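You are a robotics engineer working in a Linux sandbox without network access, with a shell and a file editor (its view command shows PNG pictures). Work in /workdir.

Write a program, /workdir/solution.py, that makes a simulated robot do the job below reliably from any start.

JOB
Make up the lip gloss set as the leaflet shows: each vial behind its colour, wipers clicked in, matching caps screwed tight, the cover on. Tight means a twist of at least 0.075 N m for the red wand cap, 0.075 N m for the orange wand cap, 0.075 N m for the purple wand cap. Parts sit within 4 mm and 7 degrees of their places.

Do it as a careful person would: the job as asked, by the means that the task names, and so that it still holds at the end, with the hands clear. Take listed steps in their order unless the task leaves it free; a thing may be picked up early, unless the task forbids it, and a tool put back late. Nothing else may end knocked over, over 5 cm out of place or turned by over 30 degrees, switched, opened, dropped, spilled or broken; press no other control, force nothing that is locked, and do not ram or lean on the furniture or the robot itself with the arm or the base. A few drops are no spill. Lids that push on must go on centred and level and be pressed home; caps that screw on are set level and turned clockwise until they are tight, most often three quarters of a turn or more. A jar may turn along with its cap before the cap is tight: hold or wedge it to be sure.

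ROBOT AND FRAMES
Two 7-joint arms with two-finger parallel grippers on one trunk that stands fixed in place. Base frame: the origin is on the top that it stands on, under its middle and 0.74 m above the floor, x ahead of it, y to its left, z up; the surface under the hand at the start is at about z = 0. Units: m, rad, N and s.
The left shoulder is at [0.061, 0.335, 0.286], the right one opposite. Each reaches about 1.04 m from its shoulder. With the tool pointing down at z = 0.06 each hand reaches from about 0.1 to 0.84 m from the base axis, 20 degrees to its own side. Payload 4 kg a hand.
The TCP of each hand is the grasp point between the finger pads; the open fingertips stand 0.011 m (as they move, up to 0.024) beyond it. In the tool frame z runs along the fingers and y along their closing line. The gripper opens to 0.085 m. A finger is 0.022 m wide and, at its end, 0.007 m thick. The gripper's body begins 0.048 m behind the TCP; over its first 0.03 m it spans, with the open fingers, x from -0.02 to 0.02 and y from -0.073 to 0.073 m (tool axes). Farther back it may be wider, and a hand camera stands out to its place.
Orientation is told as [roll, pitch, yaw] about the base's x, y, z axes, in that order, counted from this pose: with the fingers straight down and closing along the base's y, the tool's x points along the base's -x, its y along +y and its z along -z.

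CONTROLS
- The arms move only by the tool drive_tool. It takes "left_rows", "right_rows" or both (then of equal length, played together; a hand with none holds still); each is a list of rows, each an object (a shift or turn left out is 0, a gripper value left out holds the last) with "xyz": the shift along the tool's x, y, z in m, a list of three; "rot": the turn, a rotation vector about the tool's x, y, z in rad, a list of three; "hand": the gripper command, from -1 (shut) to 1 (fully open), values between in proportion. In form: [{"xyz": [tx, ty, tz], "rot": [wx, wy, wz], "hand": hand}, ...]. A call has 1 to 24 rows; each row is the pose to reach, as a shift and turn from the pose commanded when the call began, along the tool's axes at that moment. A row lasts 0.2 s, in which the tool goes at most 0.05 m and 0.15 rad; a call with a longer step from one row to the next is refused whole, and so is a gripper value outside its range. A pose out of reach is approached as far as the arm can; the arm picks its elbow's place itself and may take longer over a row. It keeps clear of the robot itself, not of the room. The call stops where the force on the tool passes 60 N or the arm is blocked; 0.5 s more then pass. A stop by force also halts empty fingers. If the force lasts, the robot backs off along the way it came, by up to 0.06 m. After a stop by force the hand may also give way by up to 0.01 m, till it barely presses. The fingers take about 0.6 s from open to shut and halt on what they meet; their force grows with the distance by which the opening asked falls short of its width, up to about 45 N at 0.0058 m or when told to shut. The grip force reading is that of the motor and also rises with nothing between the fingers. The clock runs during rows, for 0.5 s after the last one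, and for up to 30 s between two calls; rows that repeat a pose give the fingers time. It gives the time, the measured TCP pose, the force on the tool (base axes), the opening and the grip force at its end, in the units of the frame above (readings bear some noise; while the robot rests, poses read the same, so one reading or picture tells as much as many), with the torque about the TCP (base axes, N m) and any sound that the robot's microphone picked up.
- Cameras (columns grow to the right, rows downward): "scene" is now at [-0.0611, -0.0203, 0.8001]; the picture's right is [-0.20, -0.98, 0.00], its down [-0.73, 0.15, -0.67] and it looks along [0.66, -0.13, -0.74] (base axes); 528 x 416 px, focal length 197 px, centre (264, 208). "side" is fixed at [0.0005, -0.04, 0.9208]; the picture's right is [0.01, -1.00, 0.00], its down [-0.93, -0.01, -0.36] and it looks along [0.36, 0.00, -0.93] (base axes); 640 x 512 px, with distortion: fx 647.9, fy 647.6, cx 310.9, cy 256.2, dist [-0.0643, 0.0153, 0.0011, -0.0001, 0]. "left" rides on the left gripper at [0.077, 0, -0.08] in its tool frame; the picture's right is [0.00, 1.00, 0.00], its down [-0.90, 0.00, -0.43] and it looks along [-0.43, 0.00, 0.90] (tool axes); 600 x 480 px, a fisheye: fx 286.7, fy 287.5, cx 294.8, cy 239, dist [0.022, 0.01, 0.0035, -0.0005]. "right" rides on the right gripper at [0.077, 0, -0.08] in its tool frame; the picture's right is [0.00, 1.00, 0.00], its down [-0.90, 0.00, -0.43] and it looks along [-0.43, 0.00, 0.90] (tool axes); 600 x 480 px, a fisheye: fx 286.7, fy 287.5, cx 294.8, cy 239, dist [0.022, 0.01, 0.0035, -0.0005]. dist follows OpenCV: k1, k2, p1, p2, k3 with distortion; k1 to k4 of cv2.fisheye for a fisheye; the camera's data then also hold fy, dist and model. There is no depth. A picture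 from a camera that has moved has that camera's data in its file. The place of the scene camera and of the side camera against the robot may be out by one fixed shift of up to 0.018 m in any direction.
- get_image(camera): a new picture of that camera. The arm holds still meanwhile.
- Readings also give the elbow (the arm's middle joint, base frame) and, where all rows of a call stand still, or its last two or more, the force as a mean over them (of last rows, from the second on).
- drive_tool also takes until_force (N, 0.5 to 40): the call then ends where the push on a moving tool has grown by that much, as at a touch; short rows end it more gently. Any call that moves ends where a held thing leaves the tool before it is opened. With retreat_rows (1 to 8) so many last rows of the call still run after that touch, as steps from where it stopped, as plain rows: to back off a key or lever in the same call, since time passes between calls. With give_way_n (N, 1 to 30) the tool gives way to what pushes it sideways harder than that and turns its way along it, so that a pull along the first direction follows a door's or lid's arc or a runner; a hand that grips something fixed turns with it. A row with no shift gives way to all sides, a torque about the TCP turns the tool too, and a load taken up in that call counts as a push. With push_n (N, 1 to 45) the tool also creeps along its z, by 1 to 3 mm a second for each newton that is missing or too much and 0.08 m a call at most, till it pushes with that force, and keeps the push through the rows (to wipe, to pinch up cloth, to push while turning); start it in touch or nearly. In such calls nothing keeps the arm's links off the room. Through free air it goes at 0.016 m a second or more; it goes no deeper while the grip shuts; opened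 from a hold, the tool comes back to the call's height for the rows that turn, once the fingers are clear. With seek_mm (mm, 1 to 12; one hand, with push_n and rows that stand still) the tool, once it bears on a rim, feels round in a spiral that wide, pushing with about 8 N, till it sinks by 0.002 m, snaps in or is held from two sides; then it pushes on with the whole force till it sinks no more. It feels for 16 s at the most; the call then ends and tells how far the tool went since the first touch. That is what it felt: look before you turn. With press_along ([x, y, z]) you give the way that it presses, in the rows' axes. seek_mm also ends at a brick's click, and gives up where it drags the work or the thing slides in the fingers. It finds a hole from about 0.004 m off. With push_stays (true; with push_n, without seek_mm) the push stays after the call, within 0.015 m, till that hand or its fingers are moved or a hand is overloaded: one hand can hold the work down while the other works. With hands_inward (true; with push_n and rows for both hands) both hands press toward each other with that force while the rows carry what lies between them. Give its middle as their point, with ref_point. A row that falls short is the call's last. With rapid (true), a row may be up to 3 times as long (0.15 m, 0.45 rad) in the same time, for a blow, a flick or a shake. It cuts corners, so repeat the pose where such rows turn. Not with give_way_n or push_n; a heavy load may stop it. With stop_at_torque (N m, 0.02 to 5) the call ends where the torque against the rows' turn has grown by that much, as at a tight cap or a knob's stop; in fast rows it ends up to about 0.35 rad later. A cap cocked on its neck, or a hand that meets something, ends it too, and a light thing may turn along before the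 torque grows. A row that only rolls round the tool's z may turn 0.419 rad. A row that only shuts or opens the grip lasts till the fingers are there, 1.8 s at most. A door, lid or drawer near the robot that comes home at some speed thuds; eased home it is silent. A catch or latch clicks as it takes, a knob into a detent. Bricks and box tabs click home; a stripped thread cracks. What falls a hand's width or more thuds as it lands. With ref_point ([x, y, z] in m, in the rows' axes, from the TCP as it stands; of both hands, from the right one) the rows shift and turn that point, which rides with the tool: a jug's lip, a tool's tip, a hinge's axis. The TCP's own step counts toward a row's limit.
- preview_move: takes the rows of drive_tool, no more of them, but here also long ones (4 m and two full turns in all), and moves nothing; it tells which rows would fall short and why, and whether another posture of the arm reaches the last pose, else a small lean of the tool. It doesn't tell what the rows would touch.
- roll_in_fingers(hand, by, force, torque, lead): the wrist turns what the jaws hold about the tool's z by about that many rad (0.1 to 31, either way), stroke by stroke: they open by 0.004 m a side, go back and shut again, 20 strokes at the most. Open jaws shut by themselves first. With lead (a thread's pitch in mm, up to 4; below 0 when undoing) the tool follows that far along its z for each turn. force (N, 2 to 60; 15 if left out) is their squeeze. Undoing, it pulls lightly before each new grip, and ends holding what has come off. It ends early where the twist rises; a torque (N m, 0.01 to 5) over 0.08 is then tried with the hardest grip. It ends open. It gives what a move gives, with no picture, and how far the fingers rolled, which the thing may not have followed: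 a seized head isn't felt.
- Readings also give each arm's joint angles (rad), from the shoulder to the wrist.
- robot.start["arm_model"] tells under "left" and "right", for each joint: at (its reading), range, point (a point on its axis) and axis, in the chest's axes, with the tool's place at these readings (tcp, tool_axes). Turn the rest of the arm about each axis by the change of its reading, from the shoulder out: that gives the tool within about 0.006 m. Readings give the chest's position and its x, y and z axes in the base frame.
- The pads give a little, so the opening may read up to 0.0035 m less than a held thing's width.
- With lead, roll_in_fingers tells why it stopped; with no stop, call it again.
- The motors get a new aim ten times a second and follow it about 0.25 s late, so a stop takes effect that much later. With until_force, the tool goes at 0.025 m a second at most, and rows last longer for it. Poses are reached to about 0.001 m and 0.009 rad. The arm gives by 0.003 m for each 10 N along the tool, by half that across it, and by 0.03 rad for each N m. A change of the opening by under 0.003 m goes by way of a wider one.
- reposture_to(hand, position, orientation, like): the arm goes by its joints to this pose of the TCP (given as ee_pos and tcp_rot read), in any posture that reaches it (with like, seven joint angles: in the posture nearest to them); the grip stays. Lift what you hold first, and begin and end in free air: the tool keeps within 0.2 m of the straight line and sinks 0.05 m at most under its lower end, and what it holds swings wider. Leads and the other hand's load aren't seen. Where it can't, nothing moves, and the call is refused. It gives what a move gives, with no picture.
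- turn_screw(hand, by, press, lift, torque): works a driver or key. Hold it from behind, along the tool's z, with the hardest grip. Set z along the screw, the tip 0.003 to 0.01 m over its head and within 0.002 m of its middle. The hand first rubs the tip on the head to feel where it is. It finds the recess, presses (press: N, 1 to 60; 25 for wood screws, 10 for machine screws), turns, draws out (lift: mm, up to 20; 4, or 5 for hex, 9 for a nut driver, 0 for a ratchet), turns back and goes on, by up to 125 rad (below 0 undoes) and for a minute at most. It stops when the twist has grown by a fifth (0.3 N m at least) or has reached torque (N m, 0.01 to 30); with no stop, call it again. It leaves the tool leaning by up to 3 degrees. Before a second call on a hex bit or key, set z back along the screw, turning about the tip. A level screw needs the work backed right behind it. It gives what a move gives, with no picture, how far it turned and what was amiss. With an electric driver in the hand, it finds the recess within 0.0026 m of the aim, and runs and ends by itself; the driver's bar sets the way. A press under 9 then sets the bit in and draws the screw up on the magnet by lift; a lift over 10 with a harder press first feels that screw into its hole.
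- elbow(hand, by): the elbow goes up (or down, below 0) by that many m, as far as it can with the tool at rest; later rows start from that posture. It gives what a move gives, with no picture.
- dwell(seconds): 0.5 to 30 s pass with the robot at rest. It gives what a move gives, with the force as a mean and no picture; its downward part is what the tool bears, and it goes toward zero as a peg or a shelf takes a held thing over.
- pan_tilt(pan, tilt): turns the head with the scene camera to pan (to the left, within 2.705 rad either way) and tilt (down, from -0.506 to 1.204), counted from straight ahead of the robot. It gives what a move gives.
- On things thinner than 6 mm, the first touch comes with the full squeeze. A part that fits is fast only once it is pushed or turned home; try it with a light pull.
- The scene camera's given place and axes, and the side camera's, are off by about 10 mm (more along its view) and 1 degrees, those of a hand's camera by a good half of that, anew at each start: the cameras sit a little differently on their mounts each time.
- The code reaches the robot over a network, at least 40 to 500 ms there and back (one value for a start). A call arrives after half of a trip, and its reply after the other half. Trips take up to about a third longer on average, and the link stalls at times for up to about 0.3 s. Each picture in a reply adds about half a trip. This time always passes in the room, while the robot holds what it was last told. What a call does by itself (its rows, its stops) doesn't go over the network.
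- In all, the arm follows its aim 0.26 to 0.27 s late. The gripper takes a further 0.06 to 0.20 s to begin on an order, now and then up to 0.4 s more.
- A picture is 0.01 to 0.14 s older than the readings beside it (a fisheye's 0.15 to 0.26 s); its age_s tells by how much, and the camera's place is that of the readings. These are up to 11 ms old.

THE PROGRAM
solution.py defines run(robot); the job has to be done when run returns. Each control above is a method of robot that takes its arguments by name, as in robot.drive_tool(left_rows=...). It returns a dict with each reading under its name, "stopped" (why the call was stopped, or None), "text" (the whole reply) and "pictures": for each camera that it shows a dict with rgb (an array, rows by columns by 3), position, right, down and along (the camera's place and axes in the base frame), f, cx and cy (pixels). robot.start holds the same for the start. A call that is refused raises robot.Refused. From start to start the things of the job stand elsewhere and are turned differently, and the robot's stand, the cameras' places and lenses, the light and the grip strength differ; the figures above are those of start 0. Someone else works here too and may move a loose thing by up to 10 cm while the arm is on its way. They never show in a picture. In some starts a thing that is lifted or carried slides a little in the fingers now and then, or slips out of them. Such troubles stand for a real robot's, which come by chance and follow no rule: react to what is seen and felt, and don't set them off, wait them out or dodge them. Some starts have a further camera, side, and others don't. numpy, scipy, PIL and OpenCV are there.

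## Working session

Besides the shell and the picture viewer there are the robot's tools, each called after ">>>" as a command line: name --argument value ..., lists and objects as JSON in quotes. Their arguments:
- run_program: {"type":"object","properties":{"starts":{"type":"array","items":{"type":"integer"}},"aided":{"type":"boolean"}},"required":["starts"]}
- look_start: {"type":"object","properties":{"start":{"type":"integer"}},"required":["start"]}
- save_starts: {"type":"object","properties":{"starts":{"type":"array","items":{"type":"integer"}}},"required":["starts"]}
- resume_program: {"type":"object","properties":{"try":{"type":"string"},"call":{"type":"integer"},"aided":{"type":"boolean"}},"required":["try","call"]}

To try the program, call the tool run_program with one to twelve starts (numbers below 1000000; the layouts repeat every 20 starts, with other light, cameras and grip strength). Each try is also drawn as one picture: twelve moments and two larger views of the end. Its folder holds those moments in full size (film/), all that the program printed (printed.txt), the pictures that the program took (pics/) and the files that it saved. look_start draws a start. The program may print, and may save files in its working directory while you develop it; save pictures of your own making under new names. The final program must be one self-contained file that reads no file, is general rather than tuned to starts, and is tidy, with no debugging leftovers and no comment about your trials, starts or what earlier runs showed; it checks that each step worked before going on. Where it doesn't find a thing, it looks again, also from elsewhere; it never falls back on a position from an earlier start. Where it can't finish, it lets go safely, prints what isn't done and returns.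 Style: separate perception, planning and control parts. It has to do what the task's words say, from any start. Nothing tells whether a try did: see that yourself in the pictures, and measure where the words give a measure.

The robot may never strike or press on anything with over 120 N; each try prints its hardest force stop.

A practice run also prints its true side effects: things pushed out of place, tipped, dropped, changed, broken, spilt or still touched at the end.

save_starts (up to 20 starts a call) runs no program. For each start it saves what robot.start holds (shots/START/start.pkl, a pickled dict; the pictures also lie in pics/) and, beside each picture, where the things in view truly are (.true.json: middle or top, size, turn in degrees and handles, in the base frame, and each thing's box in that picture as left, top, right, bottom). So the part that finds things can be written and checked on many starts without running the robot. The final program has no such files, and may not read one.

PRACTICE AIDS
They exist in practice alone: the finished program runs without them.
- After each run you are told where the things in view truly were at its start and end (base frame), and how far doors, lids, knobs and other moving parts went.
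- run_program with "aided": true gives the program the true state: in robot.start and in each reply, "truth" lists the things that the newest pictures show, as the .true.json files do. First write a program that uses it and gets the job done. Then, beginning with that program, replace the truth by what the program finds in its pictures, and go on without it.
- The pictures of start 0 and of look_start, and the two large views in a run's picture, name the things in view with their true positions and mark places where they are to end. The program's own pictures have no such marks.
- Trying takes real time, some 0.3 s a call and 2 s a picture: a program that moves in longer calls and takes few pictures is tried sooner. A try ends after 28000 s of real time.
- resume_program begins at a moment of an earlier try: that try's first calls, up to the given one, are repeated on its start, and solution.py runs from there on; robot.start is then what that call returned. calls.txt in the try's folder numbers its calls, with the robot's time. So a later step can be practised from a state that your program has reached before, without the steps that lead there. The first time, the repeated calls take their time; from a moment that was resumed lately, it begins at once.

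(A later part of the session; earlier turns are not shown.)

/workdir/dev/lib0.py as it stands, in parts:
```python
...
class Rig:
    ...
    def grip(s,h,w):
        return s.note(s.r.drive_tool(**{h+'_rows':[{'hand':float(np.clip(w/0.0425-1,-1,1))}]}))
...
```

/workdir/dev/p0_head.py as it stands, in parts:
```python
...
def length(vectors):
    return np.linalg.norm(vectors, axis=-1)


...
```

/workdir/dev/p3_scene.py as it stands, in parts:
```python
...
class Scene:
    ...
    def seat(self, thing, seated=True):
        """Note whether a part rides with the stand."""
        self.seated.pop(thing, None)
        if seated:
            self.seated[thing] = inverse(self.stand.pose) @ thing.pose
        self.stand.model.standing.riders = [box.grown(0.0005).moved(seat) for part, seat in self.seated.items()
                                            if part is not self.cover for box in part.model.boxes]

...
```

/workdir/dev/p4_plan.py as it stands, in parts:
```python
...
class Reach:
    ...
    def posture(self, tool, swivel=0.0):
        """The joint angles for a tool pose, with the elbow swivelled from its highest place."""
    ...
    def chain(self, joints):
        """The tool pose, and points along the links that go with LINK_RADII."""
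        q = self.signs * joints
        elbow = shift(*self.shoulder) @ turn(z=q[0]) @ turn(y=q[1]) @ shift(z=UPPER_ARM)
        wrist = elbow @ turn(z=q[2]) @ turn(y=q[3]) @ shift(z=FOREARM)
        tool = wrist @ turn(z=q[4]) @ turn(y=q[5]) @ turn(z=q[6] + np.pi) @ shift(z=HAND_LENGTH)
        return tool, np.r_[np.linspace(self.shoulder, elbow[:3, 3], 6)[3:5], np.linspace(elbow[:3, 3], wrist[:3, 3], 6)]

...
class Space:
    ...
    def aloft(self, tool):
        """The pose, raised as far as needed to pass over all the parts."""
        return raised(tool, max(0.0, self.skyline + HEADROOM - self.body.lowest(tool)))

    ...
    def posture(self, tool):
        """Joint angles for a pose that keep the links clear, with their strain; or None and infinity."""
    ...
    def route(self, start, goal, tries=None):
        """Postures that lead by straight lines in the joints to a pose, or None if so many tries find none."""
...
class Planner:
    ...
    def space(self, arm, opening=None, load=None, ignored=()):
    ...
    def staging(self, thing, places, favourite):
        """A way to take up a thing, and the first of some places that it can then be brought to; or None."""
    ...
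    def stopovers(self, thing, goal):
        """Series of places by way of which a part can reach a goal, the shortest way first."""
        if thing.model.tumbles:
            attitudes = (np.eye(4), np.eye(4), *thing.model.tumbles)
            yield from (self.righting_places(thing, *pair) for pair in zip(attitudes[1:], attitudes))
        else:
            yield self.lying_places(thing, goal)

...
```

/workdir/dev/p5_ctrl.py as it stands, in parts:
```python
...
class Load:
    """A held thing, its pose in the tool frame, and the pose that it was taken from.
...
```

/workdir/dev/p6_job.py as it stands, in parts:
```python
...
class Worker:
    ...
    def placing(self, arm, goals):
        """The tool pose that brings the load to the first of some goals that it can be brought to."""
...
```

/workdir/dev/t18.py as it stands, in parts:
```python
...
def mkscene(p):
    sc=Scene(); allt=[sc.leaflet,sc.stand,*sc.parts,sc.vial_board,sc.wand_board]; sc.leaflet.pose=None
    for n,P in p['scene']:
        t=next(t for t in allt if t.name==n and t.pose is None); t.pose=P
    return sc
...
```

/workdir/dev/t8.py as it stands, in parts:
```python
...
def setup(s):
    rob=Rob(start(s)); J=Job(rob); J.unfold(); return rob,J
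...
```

>>> run_program --starts '[0,1,5,6,7,9,12,13]' --aided true

```text
start 0: the program ran to its end; ended at 1558 s after 337 calls; force stops 0; side effects: none; picture: runs/022_start0/film.png
truly, at the start (base frame, m): gloss stand middle [0.431, 0.026, 0.015], turned 143.0 degrees; red gloss vial middle [0.429, 0.255, 0.044], turned -86.0 degrees; orange gloss vial middle [0.433, 0.2, 0.044], turned -86.0 degrees; purple gloss vial middle [0.425, 0.31, 0.044], turned -86.0 degrees; clear cover middle [0.409, -0.249, 0.058], turned -116.0 degrees; white wiper middle [0.344, 0.305, 0.017], turned 153.0 degrees; red wand cap middle [0.3, -0.257, 0.055], turned -116.0 degrees; white wiper middle [0.348, 0.245, 0.017], turned -131.0 degrees; orange wand cap middle [0.338, -0.135, 0.054], turned -26.0 degrees; white wiper middle [0.356, 0.206, 0.017], turned -143.0 degrees; purple wand cap middle [0.324, -0.207, 0.055], turned -116.0 degrees; gloss set leaflet middle [0.618, 0.02, 0.133], turned -90.0 degrees; wand board middle [0.364, -0.227, 0.032], turned -116.0 degrees; vial board middle [0.394, 0.252, 0.009], turned -86.0 degrees
truly, at the end (base frame, m): gloss stand middle [0.431, 0.026, 0.015], turned 143.0 degrees; red gloss vial middle [0.464, 0.001, 0.048], turned -38.0 degrees; orange gloss vial middle [0.431, 0.026, 0.048], turned -127.0 degrees; purple gloss vial middle [0.398, 0.052, 0.048], turned -127.0 degrees; clear cover middle [0.396, -0.235, 0.03], turned -116.0 degrees; white wiper middle [0.344, 0.305, 0.017], turned 153.0 degrees; red wand cap middle [0.297, -0.257, 0.055], turned -123.0 degrees; white wiper middle [0.348, 0.245, 0.017], turned -131.0 degrees; orange wand cap middle [0.338, -0.135, 0.054], turned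 -26.0 degrees; white wiper middle [0.356, 0.206, 0.017], turned -143.0 degrees; purple wand cap middle [0.321, -0.207, 0.055], turned -111.0 degrees; vial board middle [0.394, 0.252, 0.009], turned -86.0 degrees; wand board middle [0.364, -0.227, 0.032], turned -116.0 degrees
-- round
Trying again: the cover slipped out of the fingers
Trying again: the cover is nowhere to be seen
Trying again: the cover is nowhere to be seen
Stopped, as the cover is nowhere to be seen.  Still to do: put the cover on; back; arm; put the cover on; back; arm; put the cover on; back; arm; put the cover on.

start 1: the program ran to its end; ended at 2311 s after 565 calls; force stops 0; side effects: none; picture: runs/022_start1/film.png
truly, at the start (base frame, m): gloss stand middle [0.34, 0.09, 0.015], turned 168.0 degrees; red gloss vial middle [0.349, 0.367, 0.044], turned -101.0 degrees; orange gloss vial middle [0.356, 0.319, 0.044], turned -74.0 degrees; purple gloss vial middle [0.359, 0.421, 0.044], turned -101.0 degrees; clear cover middle [0.363, -0.109, 0.058], turned -86.0 degrees; white wiper middle [0.288, 0.435, 0.017], turned -101.0 degrees; red wand cap middle [0.272, -0.171, 0.055], turned -86.0 degrees; white wiper middle [0.292, 0.39, 0.017], turned 151.0 degrees; orange wand cap middle [0.264, -0.061, 0.055], turned -86.0 degrees; white wiper middle [0.265, 0.337, 0.017], turned -111.0 degrees; purple wand cap middle [0.268, -0.116, 0.055], turned -86.0 degrees; gloss set leaflet middle [0.539, 0.09, 0.133], turned -90.0 degrees; vial board middle [0.315, 0.373, 0.009], turned -101.0 degrees; wand board middle [0.313, -0.113, 0.032], turned -86.0 degrees
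truly, at the end (base frame, m): gloss stand middle [0.34, 0.09, 0.015], turned 168.0 degrees; red gloss vial middle [0.381, 0.081, 0.048], turned 78.0 degrees; orange gloss vial middle [0.34, 0.09, 0.048], turned -102.0 degrees; purple gloss vial middle [0.299, 0.099, 0.048], turned -103.0 degrees; clear cover middle [0.398, -0.089, 0.031], turned -88.0 degrees; white wiper middle [0.288, 0.435, 0.017], turned -101.0 degrees; red wand cap middle [0.272, -0.17, 0.055], turned -86.0 degrees; white wiper middle [0.292, 0.39, 0.017], turned 151.0 degrees; orange wand cap middle [0.264, -0.061, 0.055], turned -86.0 degrees; white wiper middle [0.265, 0.337, 0.017], turned -111.0 degrees; purple wand cap middle [0.268, -0.116, 0.055], turned -86.0 degrees; vial board middle [0.315, 0.373, 0.009], turned -101.0 degrees; wand board middle [0.313, -0.113, 0.032], turned -86.0 degrees; gloss set leaflet middle [0.541, 0.09, 0.133], turned -90.0 degrees
-- round
Trying again: the cover slipped out of the fingers
Trying again: the right arm was stopped: stopped (right hand): the held thing left the tool; the commanded pose is now the measured one
-- round
Trying again: the cover slipped out of the fingers
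-- round
Trying again: the cover slipped out of the fingers
Trying again: the cover is nowhere to be seen
Trying again: the cover is nowhere to be seen
Stopped, as the cover is nowhere to be seen.  Still to do: put the cover on; back; arm; put the cover on.

start 5: the program ran to its end; ended at 1535 s after 431 calls; force stops 0; side effects: none; picture: runs/022_start5/film.png
truly, at the start (base frame, m): gloss stand middle [0.296, 0.172, 0.015], turned 150.0 degrees; red gloss vial middle [0.381, 0.376, 0.044], turned -75.0 degrees; orange gloss vial middle [0.394, 0.323, 0.044], turned -75.0 degrees; purple gloss vial middle [0.367, 0.43, 0.044], turned -75.0 degrees; clear cover middle [0.449, -0.144, 0.058], turned -100.0 degrees; white wiper middle [0.283, 0.401, 0.017], turned 32.0 degrees; red wand cap middle [0.346, -0.182, 0.055], turned -100.0 degrees; white wiper middle [0.31, 0.358, 0.017], turned -75.0 degrees; orange wand cap middle [0.364, -0.074, 0.055], turned -100.0 degrees; white wiper middle [0.324, 0.305, 0.017], turned -75.0 degrees; purple wand cap middle [0.355, -0.128, 0.055], turned -100.0 degrees; gloss set leaflet middle [0.618, 0.12, 0.133], turned -90.0 degrees; wand board middle [0.399, -0.135, 0.032], turned -100.0 degrees; vial board middle [0.347, 0.368, 0.009], turned -75.0 degrees
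truly, at the end (base frame, m): gloss stand middle [0.296, 0.173, 0.015], turned 150.0 degrees; red gloss vial middle [0.333, 0.152, 0.048], turned -30.0 degrees; orange gloss vial middle [0.296, 0.173, 0.048], turned -119.0 degrees; purple gloss vial middle [0.26, 0.194, 0.048], turned -120.0 degrees; clear cover middle [0.425, -0.071, 0.056], turned -91.0 degrees; white wiper middle [0.283, 0.401, 0.017], turned 32.0 degrees; red wand cap middle [0.346, -0.182, 0.055], turned -99.0 degrees; white wiper middle [0.31, 0.358, 0.017], turned -75.0 degrees; orange wand cap middle [0.361, -0.075, 0.055], turned -96.0 degrees; white wiper middle [0.324, 0.305, 0.017], turned -75.0 degrees; purple wand cap middle [0.355, -0.128, 0.055], turned -99.0 degrees; vial board middle [0.347, 0.368, 0.009], turned -75.0 degrees; wand board middle [0.399, -0.135, 0.032], turned -99.0 degrees; gloss set leaflet middle [0.618, 0.12, 0.133], turned -90.0 degrees
-- round
Trying again: the cover slipped out of the fingers
Trying again: reposture_to was refused: it found no way there; nothing moved
-- round
Trying again: the cover slipped out of the fingers
Trying again: the fingers missed the cover
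Trying again: the cover is nowhere to be seen
Stopped, as no hand can take hold of the cover.  Still to do: put the cover on; back; arm; put the cover on; back; arm; put the cover on.

start 6: the program ran to its end; ended at 1543 s after 383 calls; force stops 0; side effects: none; picture: runs/022_start6/film.png
truly, at the start (base frame, m): gloss stand middle [0.188, -0.051, 0.015], turned 35.0 degrees; red gloss vial middle [0.299, 0.208, 0.044], turned -107.0 degrees; orange gloss vial middle [0.282, 0.155, 0.044], turned -107.0 degrees; purple gloss vial middle [0.315, 0.261, 0.044], turned -107.0 degrees; clear cover middle [0.357, -0.316, 0.058], turned -161.0 degrees; white wiper middle [0.257, 0.285, 0.017], turned 58.0 degrees; red wand cap middle [0.252, -0.353, 0.055], turned -90.0 degrees; white wiper middle [0.229, 0.229, 0.017], turned -107.0 degrees; orange wand cap middle [0.252, -0.243, 0.055], turned -90.0 degrees; white wiper middle [0.203, 0.161, 0.017], turned 68.0 degrees; purple wand cap middle [0.252, -0.298, 0.055], turned -90.0 degrees; gloss set leaflet middle [0.501, -0.023, 0.133], turned -91.0 degrees; wand board middle [0.297, -0.298, 0.032], turned -90.0 degrees; vial board middle [0.265, 0.218, 0.009], turned -107.0 degrees
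truly, at the end (base frame, m): gloss stand middle [0.187, -0.048, 0.015], turned 35.0 degrees; red gloss vial middle [0.153, -0.072, 0.048], turned -55.0 degrees; orange gloss vial middle [0.187, -0.048, 0.048], turned 125.0 degrees; purple gloss vial middle [0.221, -0.024, 0.048], turned 125.0 degrees; clear cover middle [0.357, -0.297, 0.03], turned -20.0 degrees; white wiper middle [0.257, 0.285, 0.017], turned 58.0 degrees; red wand cap middle [0.252, -0.353, 0.055], turned -90.0 degrees; white wiper middle [0.229, 0.229, 0.017], turned -107.0 degrees; orange wand cap middle [0.252, -0.243, 0.055], turned -90.0 degrees; white wiper middle [0.203, 0.161, 0.017], turned 68.0 degrees; purple wand cap middle [0.252, -0.298, 0.055], turned -90.0 degrees; wand board middle [0.297, -0.298, 0.032], turned -90.0 degrees; vial board middle [0.265, 0.218, 0.009], turned -107.0 degrees; gloss set leaflet middle [0.504, -0.022, 0.133], turned -90.0 degrees
-- round
Trying again: the cover slipped out of the fingers
Trying again: reposture_to was refused: it found no way there; nothing moved
Trying again: the cover is nowhere to be seen
Stopped, as the cover is nowhere to be seen.  Still to do: put the cover on; back; arm; put the cover on; back; arm; put the cover on; back; arm; put the cover on.

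start 7: the program ran to its end; ended at 1870 s after 609 calls; force stops 0; side effects: gs cover was dropped, not set down; picture: runs/022_start7/film.png
truly, at the start (base frame, m): gloss stand middle [0.257, 0.11, 0.015], turned 0.0 degrees; red gloss vial middle [0.368, 0.344, 0.044], turned -105.0 degrees; orange gloss vial middle [0.339, 0.31, 0.044], turned 89.0 degrees; purple gloss vial middle [0.37, 0.401, 0.044], turned 177.0 degrees; clear cover middle [0.383, -0.182, 0.058], turned -107.0 degrees; white wiper middle [0.317, 0.408, 0.017], turned 101.0 degrees; red wand cap middle [0.276, -0.205, 0.055], turned -107.0 degrees; white wiper middle [0.297, 0.363, 0.017], turned -105.0 degrees; orange wand cap middle [0.309, -0.101, 0.055], turned -107.0 degrees; white wiper middle [0.284, 0.326, 0.017], turned 119.0 degrees; purple wand cap middle [0.314, -0.144, 0.054], turned -58.0 degrees; wand board middle [0.335, -0.167, 0.032], turned -107.0 degrees; gloss set leaflet middle [0.568, 0.12, 0.133], turned -90.0 degrees; vial board middle [0.334, 0.353, 0.009], turned -105.0 degrees
truly, at the end (base frame, m): gloss stand middle [0.257, 0.11, 0.015], turned 0.0 degrees; red gloss vial middle [0.215, 0.109, 0.048], turned 90.0 degrees; orange gloss vial middle [0.257, 0.11, 0.048], turned 90.0 degrees; purple gloss vial middle [0.299, 0.109, 0.048], turned -180.0 degrees; clear cover middle [0.258, 0.109, 0.061], turned -180.0 degrees; white wiper middle [0.317, 0.408, 0.017], turned 101.0 degrees; red wand cap middle [0.274, -0.205, 0.055], turned -108.0 degrees; white wiper middle [0.297, 0.363, 0.017], turned -105.0 degrees; orange wand cap middle [0.307, -0.102, 0.055], turned -109.0 degrees; white wiper middle [0.284, 0.326, 0.017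], turned 119.0 degrees; purple wand cap middle [0.322, -0.155, 0.02], turned 158.0 degrees; vial board middle [0.334, 0.353, 0.009], turned -105.0 degrees; wand board middle [0.335, -0.166, 0.032], turned -107.0 degrees; gloss set leaflet middle [0.569, 0.12, 0.133], turned -90.0 degrees
-- round
Trying again: the cover slipped out of the fingers
-- round
Trying again: the cover slipped out of the fingers
-- round
Trying again: the cover slipped out of the fingers
-- round
Trying again: the cover slipped out of the fingers
Trying again: reposture_to was refused: it found no way there; nothing moved
The set is made up.

start 9: the program ran to its end; ended at 787 s after 296 calls; force stops 0; side effects: none; picture: runs/022_start9/film.png
truly, at the start (base frame, m): gloss stand middle [0.256, 0.008, 0.015], turned -180.0 degrees; red gloss vial middle [0.369, 0.327, 0.044], turned -108.0 degrees; orange gloss vial middle [0.352, 0.274, 0.044], turned -108.0 degrees; purple gloss vial middle [0.385, 0.379, 0.044], turned -108.0 degrees; clear cover middle [0.357, -0.154, 0.058], turned -95.0 degrees; white wiper middle [0.316, 0.401, 0.017], turned -108.0 degrees; red wand cap middle [0.258, -0.201, 0.055], turned -95.0 degrees; white wiper middle [0.286, 0.366, 0.017], turned -142.0 degrees; orange wand cap middle [0.267, -0.091, 0.055], turned -95.0 degrees; white wiper middle [0.282, 0.297, 0.017], turned -108.0 degrees; purple wand cap middle [0.262, -0.146, 0.055], turned -95.0 degrees; wand board middle [0.307, -0.15, 0.032], turned -95.0 degrees; gloss set leaflet middle [0.564, 0.053, 0.133], turned -90.0 degrees; vial board middle [0.335, 0.337, 0.009], turned -108.0 degrees
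truly, at the end (base frame, m): gloss stand middle [0.256, 0.008, 0.015], turned -180.0 degrees; red gloss vial middle [0.298, 0.008, 0.048], turned 90.0 degrees; orange gloss vial middle [0.256, 0.008, 0.048], turned -90.0 degrees; purple gloss vial middle [0.214, 0.008, 0.048], turned 90.0 degrees; clear cover middle [0.279, 0.141, 0.049], turned -90.0 degrees; white wiper middle [0.316, 0.402, 0.017], turned -108.0 degrees; red wand cap middle [0.258, -0.201, 0.055], turned -95.0 degrees; white wiper middle [0.286, 0.366, 0.017], turned -142.0 degrees; orange wand cap middle [0.266, -0.092, 0.055], turned -90.0 degrees; white wiper middle [0.282, 0.297, 0.017], turned -108.0 degrees; purple wand cap middle [0.262, -0.146, 0.055], turned -95.0 degrees; vial board middle [0.335, 0.338, 0.009], turned -108.0 degrees; wand board middle [0.307, -0.15, 0.032], turned -95.0 degrees
Trying again: the purple vial slipped out of the fingers
-- round
Trying again: the cover slipped out of the fingers
Trying again: reposture_to was refused: it found no way there; nothing moved
Trying again: reposture_to was refused: it found no way there; nothing moved
Stopped, as reposture_to was refused: it found no way there; nothing moved.  Still to do: put the cover on; back; arm; put the cover on; back; arm; put the cover on; back; arm; put the cover on.

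start 12: the program ran to its end; ended at 1540 s after 307 calls; force stops 0; side effects: none; picture: runs/022_start12/film.png
truly, at the start (base frame, m): gloss stand middle [0.334, 0.078, 0.015], turned -68.0 degrees; red gloss vial middle [0.289, 0.308, 0.044], turned -97.0 degrees; orange gloss vial middle [0.282, 0.253, 0.044], turned -97.0 degrees; purple gloss vial middle [0.295, 0.362, 0.044], turned -97.0 degrees; clear cover middle [0.309, -0.173, 0.058], turned -86.0 degrees; white wiper middle [0.232, 0.38, 0.017], turned 10.0 degrees; red wand cap middle [0.218, -0.234, 0.055], turned -86.0 degrees; white wiper middle [0.23, 0.33, 0.017], turned 159.0 degrees; orange wand cap middle [0.21, -0.125, 0.055], turned -86.0 degrees; white wiper middle [0.23, 0.276, 0.017], turned -45.0 degrees; purple wand cap middle [0.214, -0.179, 0.055], turned -86.0 degrees; gloss set leaflet middle [0.51, 0.054, 0.133], turned -87.0 degrees; wand board middle [0.259, -0.176, 0.032], turned -86.0 degrees; vial board middle [0.254, 0.312, 0.009], turned -97.0 degrees
truly, at the end (base frame, m): gloss stand middle [0.333, 0.082, 0.015], turned -70.0 degrees; red gloss vial middle [0.319, 0.121, 0.048], turned 110.0 degrees; orange gloss vial middle [0.333, 0.082, 0.048], turned -160.0 degrees; purple gloss vial middle [0.348, 0.042, 0.048], turned -160.0 degrees; clear cover middle [0.383, -0.163, 0.027], turned -86.0 degrees; white wiper middle [0.232, 0.38, 0.017], turned 10.0 degrees; red wand cap middle [0.218, -0.234, 0.055], turned -86.0 degrees; white wiper middle [0.23, 0.33, 0.017], turned 159.0 degrees; orange wand cap middle [0.21, -0.125, 0.055], turned -86.0 degrees; white wiper middle [0.23, 0.276, 0.017], turned -45.0 degrees; purple wand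 cap middle [0.214, -0.179, 0.055], turned -86.0 degrees; vial board middle [0.254, 0.312, 0.009], turned -97.0 degrees; wand board middle [0.259, -0.176, 0.032], turned -86.0 degrees; gloss set leaflet middle [0.518, 0.055, 0.133], turned -85.0 degrees
-- round
Trying again: the cover slipped out of the fingers
Trying again: the cover is nowhere to be seen
Trying again: the cover is nowhere to be seen
Stopped, as the cover is nowhere to be seen.  Still to do: put the cover on; back; arm; put the cover on; back; arm; put the cover on; back; arm; put the cover on.

start 13: the program ran to its end; ended at 809 s after 273 calls; force stops 0; side effects: none; picture: runs/022_start13/film.png
truly, at the start (base frame, m): gloss stand middle [0.292, 0.043, 0.015], turned -46.0 degrees; red gloss vial middle [0.389, 0.291, 0.044], turned -92.0 degrees; orange gloss vial middle [0.387, 0.236, 0.044], turned -92.0 degrees; purple gloss vial middle [0.402, 0.364, 0.044], turned 97.0 degrees; clear cover middle [0.372, -0.252, 0.058], turned -69.0 degrees; white wiper middle [0.309, 0.36, 0.017], turned -109.0 degrees; red wand cap middle [0.304, -0.338, 0.055], turned -69.0 degrees; white wiper middle [0.316, 0.294, 0.017], turned -92.0 degrees; orange wand cap middle [0.264, -0.235, 0.055], turned -69.0 degrees; white wiper middle [0.314, 0.239, 0.017], turned -92.0 degrees; purple wand cap middle [0.284, -0.286, 0.055], turned -69.0 degrees; wand board middle [0.326, -0.27, 0.032], turned -69.0 degrees; gloss set leaflet middle [0.568, 0.02, 0.133], turned -90.0 degrees; vial board middle [0.354, 0.292, 0.009], turned -92.0 degrees
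truly, at the end (base frame, m): gloss stand middle [0.292, 0.043, 0.015], turned -46.0 degrees; red gloss vial middle [0.263, 0.073, 0.048], turned -46.0 degrees; orange gloss vial middle [0.293, 0.042, 0.048], turned -136.0 degrees; purple gloss vial middle [0.322, 0.012, 0.048], turned 44.0 degrees; clear cover middle [0.161, -0.14, 0.065], turned 0.0 degrees; white wiper middle [0.309, 0.36, 0.017], turned -109.0 degrees; red wand cap middle [0.304, -0.338, 0.055], turned -69.0 degrees; white wiper middle [0.316, 0.294, 0.017], turned -92.0 degrees; orange wand cap middle [0.264, -0.235, 0.055], turned -69.0 degrees; white wiper middle [0.314, 0.239, 0.017], turned -92.0 degrees; purple wand cap middle [0.284, -0.286, 0.055], turned -69.0 degrees; vial board middle [0.354, 0.292, 0.009], turned -92.0 degrees; wand board middle [0.326, -0.27, 0.032], turned -69.0 degrees
-- round
Trying again: the cover slipped out of the fingers
Trying again: reposture_to was refused: it found no way there; nothing moved
Trying again: reposture_to was refused: it found no way there; nothing moved
Stopped, as the right arm has no clear way.  Still to do: put the cover on; back; arm; put the cover on; back; arm; put the cover on; back; arm; put the cover on.
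Trying again: the right arm has no clear way
Trying again: the right arm has no clear way
Trying again: the right arm has no clear way
```

```bash
cd /workdir/dev; for s in 0 1 5 6 7 9 12 13; do echo "== $s"; grep -E "LOC cover.*True|TAKE cover|DROPPED|SETBACK|shove>desc" ../runs/022_start$s/trace.txt | tail -n +4 | sed -E 's/ True sup//; s/ [0-9.]+s \[.*ERR/ ERR/; s/^#[0-9]+ t=.*shove.*/  shove/; s/cover //; s/  +/ /g; s/reposture_to was refused.*/REFUSED/; s/DROPPED.*/DROP/' | grep -v "slipped" | cut -c1-75 | uniq | tr '\n' ';' | cut -c1-2200; echo; done
```

```text
== 0
 DROP; LOC [48, 47, 45, 43, 44] 0.87 ERR [-0.8 -0.3 -0.5] yaw -115.0 tilt 32; LOC [49, 50, 51] 0.93 ERR [-0.2 0. -0.8] yaw -115.0 tilt 32; shove; LOC [59, 58, 55, 56, 57] 0.82 ERR [ 0.1 0.2 -0.6] yaw -116.0 tilt 90; SETBACK the is nowhere to be seen; LOC [89, 87, 86, 88, 82] 0.68 ERR [-191.3 -327.6 31.3] yaw -116.0 tilt 90; SETBACK the is nowhere to be seen; LOC [107, 108] 0.70 ERR [-56.1 -63.3 30.6] yaw -116.0 tilt 90; LOC [112, 114, 113, 107, 108] 0.60 ERR [-136. -308. 23.] yaw -116.0 tilt 9; SETBACK the is nowhere to be seen;

== 1
 DROP; LOC [44, 43] 0.66 ERR [ 76. 153.8 21.9] yaw -69.0 tilt 90; LOC [47, 43, 44] 0.66 ERR [-1.6 -1.4 -3.9] yaw -69.0 tilt 90; LOC [48, 49, 50] 0.89 ERR [ 0.6 0.2 -0.8] yaw -69.0 tilt 90; shove; LOC [51, 52, 53] 0.94 ERR [-0.3 -0.5 -0.7] yaw -63.0 tilt 90; shove; LOC [54, 55, 56] 0.78 ERR [-0. 0.1 -1. ] yaw -72.0 tilt 90; TAKE left 122 0.064 4.2; LOC [58, 59, 60] 0.93 ERR [-0.8 -0.8 -0.1] yaw -45.0 tilt 180; TAKE right 135 0.0 2.9; SETBACK the right arm was stopped: stopped (right hand): the held thing le; LOC [67, 72, 68, 66, 71] 0.63 ERR [ 176.7 -169.3 -20.5] yaw -122.0 tilt 90; LOC [73, 74, 75] 0.62 ERR [366.9 -62.3 -15.5] yaw -122.0 tilt 90; LOC [79, 72, 71, 70, 67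] 0.69 ERR [-2. 0.2 -0.2] yaw -122.0 tilt 90; LOC [80, 81, 82] 0.89 ERR [-0.2 -0.3 0. ] yaw -122.0 tilt 90; TAKE left 35 0.0 4.3; LOC [85, 86] 0.91 ERR [ 0. -0.5 -0.3] yaw -12.0 tilt 0; TAKE left 20 0.0 1.2; LOC [88, 89] 0.93 ERR [-0.2 -0.4 -0.5] yaw -86.0 tilt 0; TAKE right 0.0 0.0 1.4; DROP; LOC [92, 91] 0.73 ERR [ 1.3 -3.7 -4.6] yaw -83.0 tilt 0; LOC [93, 94] 0.93 ERR [-0.6 0.4 0.2] yaw -83.0 tilt 0; TAKE right 0.0 0.0 1.1; LOC [97, 98] 0.91 ERR [-0.1 0.1 -0.7] yaw -12.0 tilt 0; TAKE right 0.0 0.0 1.7; LOC [100, 101] 0.86 ERR [-0.1 0.2 -0.2] yaw -87.0 tilt 0; TAKE right 0.0 0.0 1.1; DROP; SETBACK the is nowhere to be seen; LOC [167, 163, 149, 165, 161] 0.61 ERR [ 119.2 -370.4 14.3] yaw -88.0 tilt; SETBACK the is nowhere to be seen;

== 5
 DROP; LOC [44, 43] 0.86 ERR [0. 0.5 0.5] yaw -114.0 tilt 90; LOC [45, 46, 47] 0.90 ERR [-0.2 0.4 -0.1] yaw -114.0 tilt 90; shove; LOC [48, 49, 50] 0.86 ERR [ 0.2 -0.3 -0.2] yaw -117.0 tilt 90; TAKE right 122 0.064 2.5; LOC [52, 53, 54] 0.79 ERR [ 0.2 0.5 -0.4] yaw -135.0 tilt 180; TAKE right 135 0.0 2.7; LOC [56, 57, 58] 0.79 ERR [-1. -0.2 -0.7] yaw -90.0 tilt 90; TAKE left 35 0.0 3.0; SETBACK REFUSED; LOC [60, 61, 62] 0.90 ERR [ 0.5 0.1 -0. ] yaw -91.0 tilt 90; TAKE left 35 0.0 3.9; LOC [65, 66] 0.86 ERR [-0.7 -0.6 0.2] yaw -30.0 tilt 0; TAKE left 0.0 0.0 1.0; LOC [68, 69] 0.95 ERR [0. 0.6 0.4] yaw -100.0 tilt 0; TAKE right 0.0 0.0 1.5; DROP; LOC [72, 71] 0.89 ERR [ 0. -0. 0.6] yaw -84.0 tilt 25; LOC [73, 74, 75] 0.85 ERR [-0. 0.1 0.4] yaw -84.0 tilt 25; TAKE right 45 0.0 5.1; SETBACK the fingers missed the cover; SETBACK the is nowhere to be seen; LOC [112, 113, 111, 105, 102] 0.94 ERR [-0.1 -0.4 0.7] yaw -91.0 tilt 50; LOC [114, 115, 116] 0.90 ERR [-0.6 0.1 0.7] yaw -91.0 tilt 50; SETBACK no hand can take hold of the cover;

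== 6
 DROP; LOC [44, 43] 0.58 ERR [-65.9 1.2 38.5] yaw -170.0 tilt 90; LOC [49, 48, 47, 43, 44] 0.63 ERR [ 299.1 -147.5 22.1] yaw -170.0 tilt 90; LOC [50, 51, 52] 0.98 ERR [-2.2 0.9 -0.1] yaw -170.0 tilt 90; LOC [53, 54, 55] 0.87 ERR [-0.6 0.3 0.6] yaw -170.0 tilt 90; shove; LOC [56, 57, 58] 0.97 ERR [ 0.1 -0.4 -1. ] yaw -170.0 tilt 96; TAKE right 122 -0.064 2.9; LOC [60, 61, 62] 0.83 ERR [-0.7 -0. -0.3] yaw -135.0 tilt 179; TAKE left 135 0.0 3.7; SETBACK REFUSED; LOC [64, 65, 66] 0.84 ERR [-0.2 -0.9 -0. ] yaw -135.0 tilt 180; TAKE left 135 0.0 3.3; LOC [72, 71] 0.62 ERR [ 25.7 -7. -20.5] yaw -9.0 tilt 90; SETBACK the is nowhere to be seen; LOC [97, 96] 0.78 ERR [ 0. 2.2 -3.6] yaw -20.0 tilt 90; LOC [105, 112, 101, 110, 97] 0.59 ERR [-91.8 -0.9 16.2] yaw -20.0 tilt 90; SETBACK the is nowhere to be seen;

== 7
 DROP; LOC [50, 49, 46, 48, 44] 0.79 ERR [-0.5 -0.3 0.4] yaw -106.0 tilt 33; LOC [51, 52, 53] 0.80 ERR [-0.3 -0.2 -0.2] yaw -106.0 tilt 33; shove; LOC [54, 55, 56] 0.69 ERR [ 1.9 -2.5 -5.6] yaw -111.0 tilt 90; LOC [57, 58, 59] 0.75 ERR [ 0.2 0.1 -1.1] yaw -111.0 tilt 90; TAKE right 122 -0.064 2.7; LOC [61, 62, 63] 0.92 ERR [-0.3 0.3 -0.3] yaw -90.0 tilt 180; TAKE right 135 0.0 3.0; LOC [65, 66, 67] 0.78 ERR [-0.5 0.2 -0.7] yaw -90.0 tilt 90; TAKE left 35 0.0 2.9; LOC [70, 71] 0.94 ERR [-0.4 -0.4 -0.5] yaw 0.0 tilt 0; TAKE left 20 0.0 1.4; LOC [73, 74] 0.89 ERR [-0.3 0.4 -0.1] yaw 73.0 tilt 0; TAKE right 0.0 0.0 1.3; DROP; LOC [78, 77, 76] 0.81 ERR [ 0.3 0.3 -0.5] yaw 76.0 tilt 96; LOC [79, 80, 81] 0.80 ERR [ 0.4 0.1 -1.2] yaw 76.0 tilt 96; TAKE right 122 -0.064 2.0; LOC [83, 84, 85] 0.82 ERR [-0.3 -0.5 -0.1] yaw 135.0 tilt 180; TAKE right 135 0.0 2.8; LOC [87, 88, 89] 0.79 ERR [-0.1 0.1 -0.6] yaw 90.0 tilt 90; TAKE left 35 0.0 2.9; LOC [92, 93] 0.92 ERR [-0.3 -0.4 -0.3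] yaw 180.0 tilt 0; TAKE left 20 0.0 1.4; LOC [95, 96] 0.92 ERR [ 0.4 0.2 -0.2] yaw -107.0 tilt 0; TAKE right 0.0 0.0 1.3; DROP; LOC [99, 98] 0.89 ERR [ 0. 0.4 -0. ] yaw -110.0 tilt 0; LOC [100, 101] 0.86 ERR [-0.1 0.7 -0.7] yaw -110.0 tilt 0; TAKE right 0.0 0.0 2.5; LOC [104, 105] 0.89 ERR [-0.4 0.1 -0.8] yaw 0.0 tilt 0; TAKE right 0.0 0.0 1.6; LOC [107, 108] 0.91 ERR [ 0.2 -0.3 -0.6] yaw -107.0 tilt 0; TAKE right 0.0 0.0 1.0; DROP; LOC [115, 111, 114, 110, 112] 0.61 ERR [38.9 0.4 0.2] yaw 85.0 tilt 180; LOC [116, 117, 118] 0.82 ERR [-0.6 -0.4 -0.2] yaw 85.0 tilt 180; LOC [119, 120, 121] 0.80 ERR [-0.5 -0.2 -0. ] yaw 85.0 tilt 180; TAKE right 135 0.0 3.5; SETBACK REFUSED; LOC [123, 124, 125] 0.81 ERR [ 0.2 0.2 -0.4] yaw 85.0 tilt 180; TAKE right 135 0.0 3.5; LOC [127, 128, 129] 0.81 ERR [ 0.5 0.3 -0.1] yaw 90.0 tilt 90; TAKE left 35 0.0 2.9; LOC [132, 133] 0.95 ERR [-0.3 0.4 -0.6] yaw -180.0 tilt 0;

== 9
 TAKE right 0.0 0.0 1.0; DROP; LOC [57, 55, 56] 0.95 ERR [-0.3 0.3 -2. ] yaw 143.0 tilt 94; LOC [58, 59, 60] 0.87 ERR [ 0.2 -0.5 -0.5] yaw 143.0 tilt 94; TAKE left 135 0.064 2.9; LOC [62, 63, 64] 0.78 ERR [-0.3 0.5 -1.5] yaw -90.0 tilt 180; TAKE right 135 0.0 3.1; SETBACK REFUSED; LOC [66, 67, 68] 0.80 ERR [ 0.1 0.3 -0.1] yaw -90.0 tilt 180; TAKE right 135 0.0 2.8; SETBACK REFUSED; LOC [70, 71, 72] 0.83 ERR [ 0.3 -0.3 -0.5] yaw -90.0 tilt 180; TAKE right 135 0.0 2.8; SETBACK REFUSED;

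== 12
 DROP; SETBACK the is nowhere to be seen; LOC [80, 67, 79, 68, 71] 0.72 ERR [ 53.9 -340.9 23.9] yaw -86.0 tilt 96; SETBACK the is nowhere to be seen; LOC [96, 95, 94, 91, 93] 0.62 ERR [ -16.8 -340.4 23.8] yaw -86.0 tilt 96; SETBACK the is nowhere to be seen;

== 13
 DROP; LOC [44, 43] 0.93 ERR [-0.3 0.3 -1.8] yaw -65.0 tilt 97; LOC [45, 46, 47] 0.83 ERR [ 0.2 -0.1 -1.2] yaw -65.0 tilt 97; TAKE left 122 -0.064 2.3; SETBACK REFUSED; LOC [49, 50, 51] 0.75 ERR [-0.1 0.2 -2.2] yaw -68.0 tilt 97; TAKE left 122 -0.064 2.0; SETBACK REFUSED; LOC [53, 54, 55] 0.67 ERR [ 0.2 0.3 -1.1] yaw -72.0 tilt 96; TAKE left 122 0.064 3.4; LOC [57, 58, 59] 0.86 ERR [-0.5 -0.9 -0.2] yaw -45.0 tilt 179; TAKE right 135 0.0 4.4; LOC [61, 62, 63] 0.80 ERR [ 0.2 -0.8 -0.4] yaw 0.0 tilt 90; TAKE right 35 0.0 2.4; SETBACK the right arm has no clear way;
```

```bash
cd /workdir/dev && for s in 5 6 7 9 13; do grep -B2 "EXC" ../runs/022_start$s/trace.txt | grep -v "^--" | sed -E 's/ F \[.*\] w / w /' | cut -c1-210; done; head -c 600 ../runs/022_start9/calls.txt; grep -n -i "refus" ../runs/022_start9/calls.txt | cut -c1-400
```

```text
#237 t=717 fit_cover>fetch>relocate>set_down>move>reposture  L [411.3 103.4 266.2] [0.53, -0.129, -2.796] w 42.5 31.8 q [ 0.2  0.2 -0.   2.  -0.7  0.9 -0.2] | 
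  SETBACK reposture_to was refused: it found no way there; nothing moved
#238 fit_cover>fetch>relocate>set_down>move>reposture reposture_to EXC reposture_to was refused: it found no way there; nothing moved
#224 t=645 fit_cover>fetch>relocate>set_down>move>glide  L [ 237.5 -100.6  217.3] [0.002, -0.788, -2.36] w 42.3 22.7 q [ 0.7  0.5 -0.   1.8 -0.9  1.1 -0.9] | 
  SETBACK reposture_to was refused: it found no way there; nothing moved
#225 fit_cover>fetch>relocate>set_down>move>reposture reposture_to EXC reposture_to was refused: it found no way there; nothing moved
#544 t=1673 fit_cover>fetch>relocate>set_down>move>glide  R [428.7  49.  216.4] [-0.002, 0.785, -1.66] w 42.5 22.2 q [ 0.4  0.4  0.   2.  -1.2  0.7  2. ] | 
  SETBACK reposture_to was refused: it found no way there; nothing moved
#545 fit_cover>fetch>relocate>set_down>move>reposture reposture_to EXC reposture_to was refused: it found no way there; nothing moved
#243 t=640 fit_cover>fetch>relocate>set_down>move>glide  R [279.3  85.5 215.5] [0.006, 0.794, -1.564] w 42.2 25.8 q [ 0.6  0.3 -0.1  2.3  1.6 -0.5 -0.9] | 
  SETBACK reposture_to was refused: it found no way there; nothing moved
#244 fit_cover>fetch>relocate>set_down>move>reposture reposture_to EXC reposture_to was refused: it found no way there; nothing moved
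#266 t=704 fit_cover>fetch>relocate>set_down>move>glide  R [279.6  85.9 215.8] [-0.012, 0.778, -1.579] w 42.3 26.1 q [ 0.6  0.3 -0.1  2.2  1.7 -0.5 -1. ] | 
  SETBACK reposture_to was refused: it found no way there; nothing moved
#267 fit_cover>fetch>relocate>set_down>move>reposture reposture_to EXC reposture_to was refused: it found no way there; nothing moved
#289 t=770 fit_cover>fetch>relocate>set_down>move>glide  R [280.8  86.  216.7] [-0.009, 0.794, -1.576] w 42.7 26.2 q [ 0.6  0.3 -0.1  2.2  1.6 -0.5 -0.9] | 
  SETBACK reposture_to was refused: it found no way there; nothing moved
#290 fit_cover>fetch>relocate>set_down>move>reposture reposture_to EXC reposture_to was refused: it found no way there; nothing moved
#169 t=473 fit_cover>fetch>relocate>set_down>move>glide  L [ 323.9 -113.8  171.7] [-0.01, -0.436, 0.44] w 2.3 19.0 q [ 1.3  0.6 -0.1  1.5  0.5  1.1  1.1] | 
  SETBACK reposture_to was refused: it found no way there; nothing moved
#170 fit_cover>fetch>relocate>set_down>move>reposture reposture_to EXC reposture_to was refused: it found no way there; nothing moved
#193 t=556 fit_cover>fetch>relocate>set_down>move>reposture  L [ 372.4 -123.6  212.3] [-0.548, -0.333, 0.309] w 2.9 18.8 q [ 1.   0.4 -0.   2.   0.8  0.3  1.2] | 
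  SETBACK reposture_to was refused: it found no way there; nothing moved
#194 fit_cover>fetch>relocate>set_down>move>reposture reposture_to EXC reposture_to was refused: it found no way there; nothing moved
1 2.4 s reposture_to
2 11.4 s reposture_to
3 13.7 s reposture_to
4 23.5 s reposture_to
5 23.6 s get_image
6 27.1 s reposture_to
7 27.2 s get_image
8 29.6 s reposture_to
9 29.7 s get_image
10 31.7 s reposture_to
11 31.8 s get_image
12 35.4 s reposture_to
13 35.5 s get_image
14 37.9 s reposture_to
15 38.0 s get_image
16 44.1 s reposture_to
17 44.2 s get_image
18 47.8 s reposture_to
19 47.9 s get_image
20 50.3 s reposture_to
21 50.4 s get_image
22 52.4 s reposture_to
23 52.5 s get_image
24 56.1 s reposture_to
25 56.1 s get_image
26 58.5 s reposture_to
27 58.6 s get_image
28 80.8 s reposture_to
29
```

```bash
cd /workdir/dev && cat t22.py; sed -n 1,30p t8.py
```

```text
# Monte Carlo: can a fallen cover be planned back?
from t8 import *
def scatter(J,rng,n):
    sc=J.scene; th=sc.cover; a=th.middle.copy(); P0=th.pose; th.pose=None; m=th.model
    obs=Solid([b for t in sc.known() for b in t.boxes]+room_boxes(sc.leaflet.pose))
    B=sc.wand_board.pose
    if n==0:
        x=apply(inverse(B),a)[0]; gap=rng.uniform(.05,.075); t=np.arctan2(gap,.055)
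        sc.put(th,B@shift(x,-.03+gap,.009)@turn(x=t)@shift(y=.021)); return
    while True:
        for lvl in (0,BOARD_TOP):
            if lvl==0:
                if n%2: Q=B@shift(*apply(inverse(B),a)[:2]+(0,.08)+rng.normal(0,.025,2))@turn(z=np.pi+rng.normal(0,.4))
                else: Q=shift(*(a+(sc.stand.middle-a)*rng.random()+rng.normal(0,.07,3))[:2])@turn(z=rng.random()*6.28)
            P=raised(Q@m.resting(m.tumbles[2]),lvl)
            if Solid(m.boxes).gap(raised(P,.004),obs)>0: sc.put(th,P); return
def why(sp,q,tool):
    e=sp.posture(sp.aloft(tool))[0]
    if q is None: return '!start'
    if e is None: return '!end'
    return '!'
def att(P): return 'UEDL'[np.argmax([P[2,2],abs(P[2,0]),-P[2,2],abs(P[2,1])])]
if __name__=='__main__':
  tot={}
  for s in map(int,sys.argv[1:]):
    rng=np.random.default_rng(s); rob,J=setup(s); P=J.planner; sc=J.scene; out=[]; t0=time.time(); th=sc.cover
    for n in range(1,6):
        sc.seated.clear(); fill(J,s)
        if not P.workable(sc.stand.pose,3.): sc.stand.pose=next(filter(P.workable,P.free_places(sc.stand,turn(z=heading(sc.stand.pose)))))
        for k2,f2 in (('vials',vial_seat),('wipers',wiper_seat),('caps',cap_seat)):
            for c,x in zip(COLOURS,SOCKETS): t=getattr(sc,k2)[c]; t.pose=sc.stand.pose@f2(x).pose; sc.seat(t)
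        scatter(J,rng,n); goal=raised(sc.stand.pose@cover_seat().pose,.004); r=''
        for k in range(7):
            if P.pick(th,goal,J.active): r+='.'; break
            plan=next(filter(None,(P.staging(th,pl,J.active) for pl in P.stopovers(th,goal))),None)
            if plan:
                pk,pl=plan; a=pk.arm; a.load=Load(th,pk.held,pk.grip,th.pose); th.pose=None; sp=P.space(a,pk.grip.width)
                tool=J.placing(a,[pl]); q=sp.posture(sp.aloft(pk.tool))[0]
                r+=att(pl)+a.side[0]+('' if q is not None and sp.route(q,sp.aloft(tool)) else why(sp,q,tool))
                a.load=None; sc.put(th,pl)
                continue
            plan=P.shove(th)
            if not plan: r+='X%s'%np.int32(np.r_[apply(th.pose,th.model.bare.middle)*1e3,np.degrees(fall_line(th.pose))]); break
            r+='S'; sc.put(th,shift(*plan[2][:3,3]-plan[1][:3,3])@th.pose)
        out.append(r); tot[r[-1]]=tot.get(r[-1],0)+1
    print(s,*out,'%.0fs'%(time.time()-t0),flush=True)
  print(sorted(tot.items()))
# offline planner test on the true scenes
from dv import *
class Rob:
    class Refused(Exception): pass
    def __init__(s,st): s.start=st; s.r=dict(st); s.t=0; s.n=0
    def rep(s): return {**{k:v for k,v in s.r.items() if k!='pictures'},'stopped':None,'text':''}
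    def reposture_to(s,hand,position,orientation,like):
        s.t+=abs(np.array(like)-s.r[hand+'_joint angles']).max()/.35+1.5; s.n+=1
        s.r.update({hand+'_ee_pos':position,hand+'_tcp_rot':orientation,hand+'_joint angles':like}); return s.rep()
def setup(s):
    rob=Rob(start(s)); J=Job(rob); J.unfold(); return rob,J
def fill(J,s):
    sc=J.scene; TT=truth(s); T={t['name']:t for t in TT}
    lf=T['gloss set leaflet']; L=shift(*lf['centre'][:2])@turn(z=np.radians(lf['yaw']+90))@shift(-.0965)
    sc.leaflet.pose=L; sc.stand.pose=tpose(T['gloss stand'])
    for c in COLOURS:
        if c+' gloss vial' in T: sc.put(sc.vials[c],tpose(T[c+' gloss vial']))
        if c+' wand cap' in T: sc.put(sc.caps[c],raised(tpose(T[c+' wand cap']),.05))
    for c,t in zip(COLOURS,[t for t in TT if 'wiper' in t['name']]): sc.put(sc.wipers[c],tpose(t))
    sc.cover.pose=tpose(T['clear cover']); sc.vial_board.pose=on_table(tpose(T['vial board']))@turn(z=np.pi); sc.wand_board.pose=on_table(tpose(T['wand board']))
if __name__=='__main__':
  for s in map(int,sys.argv[1:]):
    rob,J=setup(s); P=J.planner; sc=J.scene; t0=time.time(); out=[]
    try:
        for a in J.arms:
            side=np.sign(a.reach.shoulder[1])
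            for x,y,yaw in SWEEP: J.travel(a,tool_pose((x,side*y,.18),side*yaw))
        out.append('sweep %d moves %.0fs'%(rob.n,rob.t)); fill(J,s)
        for a in J.arms[::-1]:
            for t in P.calibration_views(a): J.travel(a,t)
```

```bash
cd /workdir/dev && cat > t30.py <<'E'
from t8 import *
from t18 import mkscene
def stray(reach,a,b):
    p=np.array([reach.chain(q)[0][:3,3] for q in np.linspace(a,b,30)]); line=np.linspace(p[0],p[-1],30)
    return length(p-line).max(), length(p[:,None]-line).min(1).max(), min(p[0,2],p[-1,2])-p[:,2].min()
for s,i,act in ((9,65,0),(9,69,1),(6,63,1),(6,67,0),(7,122,1),(7,126,1),(7,64,1),(13,48,0),(13,52,0),(13,56,0),(5,59,0),(5,63,0),(5,55,1)):
    rob,J=setup(s); L=log(22,s); sc=mkscene(L[i]); J.scene=J.planner.scene=sc; P=J.planner; th=sc.cover; th.last_place=th.middle
    for v in sc.vials.values(): sc.seat(v)
    plan=next(filter(None,(P.staging(th,pl,J.arms[act]) for pl in P.stopovers(th,None))),None)
    pk,pl=plan; a=pk.arm; a.load=Load(th,pk.held,pk.grip,th.pose); th.pose=None; sp=P.space(a,pk.grip.width)
    tool=J.placing(a,[pl]); q=sp.posture(sp.aloft(pk.tool))[0]; R=sp.route(q,sp.aloft(tool))
    print(s,i,a.side,pk.grip.lean,np.round(q,1))
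    for x,y in zip([q,*R],R): print('     ',np.round(y,1),np.round(stray(a.reach,x,y),3))
E
OMP_NUM_THREADS=1 timeout 570 python3 t30.py
```

```text
9 65 right 135 [ 0.7  0.3 -0.   2.3 -1.5  0.6  2.2]
      [ 0.6  0.4 -0.   1.9 -1.1  0.7 -1.3] [0.01 0.01 0.  ]
9 69 right 135 [ 0.7  0.3 -0.   2.2 -1.5  0.6  2.2]
      [ 0.6  0.4 -0.   1.9 -1.1  0.7 -1.3] [0.01 0.01 0.  ]
6 63 left 135 [ 0.7  0.5  0.   1.8 -0.9  1.1 -0.9]
      [ 0.5  0.3  0.   2.1 -1.2  0.7  2. ] [0.01 0.01 0.  ]
6 67 left 135 [ 0.7  0.5  0.   1.8 -0.9  1.1 -0.9]
      [ 0.5  0.3  0.   2.1 -1.2  0.7  2. ] [0.01 0.01 0.  ]
7 122 right 135 [ 0.4  0.4 -0.   2.  -1.2  0.7  2. ]
      [ 0.4  0.3 -0.   2.  -1.1  0.8 -1.1] [0. 0. 0.]
7 126 right 135 [ 0.4  0.4 -0.   2.  -1.2  0.7  2. ]
      [ 0.4  0.3 -0.   2.  -1.1  0.8 -1.1] [0. 0. 0.]
7 64 right 135 [ 0.2  0.4 -0.   2.1 -1.1  0.9 -0.9]
      [ 0.3  0.3 -0.   2.  -1.   0.9  0.4] [0. 0. 0.]
      [ 0.4  0.3 -0.   2.  -1.1  0.8  2. ] [0. 0. 0.]
13 48 left 122 [1.3 0.7 0.  1.5 0.5 1.1 1.2]
      [ 1.3  0.4  0.   2.3  1.5  1.  -2.6] [0.03 0.01 0.  ]
13 52 left 122 [1.3 0.6 0.  1.5 0.5 1.1 1.2]
      [1.1 0.4 0.  2.  0.8 0.3 1.2] [0.02 0.02 0.  ]
      [ 0.6  0.4  0.   2.3  1.3 -0.8 -0.5] [0.04 0.01 0.  ]
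13 56 left 122 [1.3 0.6 0.  1.6 0.5 1.  1.3]
      [ 1.3  0.4  0.   2.3  1.5  1.  -2.6] [0.03 0.01 0.  ]
5 59 left 35 [-0.1  0.5  0.   2.  -1.1  1.1 -0.6]
      [ 0.2  0.2  0.   2.  -0.7  0.9 -0.2] [0.01 0.01 0.  ]
      [ 0.5  0.1  0.   2.2 -0.6  0.3  0.8] [0.01 0.01 0.  ]
5 63 left 35 [-0.1  0.5  0.   2.  -1.1  1.1 -0.6]
      [ 0.2  0.2  0.   2.  -0.7  0.9 -0.2] [0.01 0.01 0.  ]
      [ 0.5  0.1  0.   2.2 -0.6  0.3  0.8] [0.01 0.01 0.  ]
5 55 right 135 [ 0.9  0.3 -0.   2.2 -0.5 -0.2  0.4]
      [ 0.5  0.4 -0.   1.6 -0.5  0.7 -1.2] [0.03 0.03 0.  ]
      [ 0.3  0.4 -0.   1.9 -1.1  0.9 -1.2] [0.01 0.01 0.  ]
```

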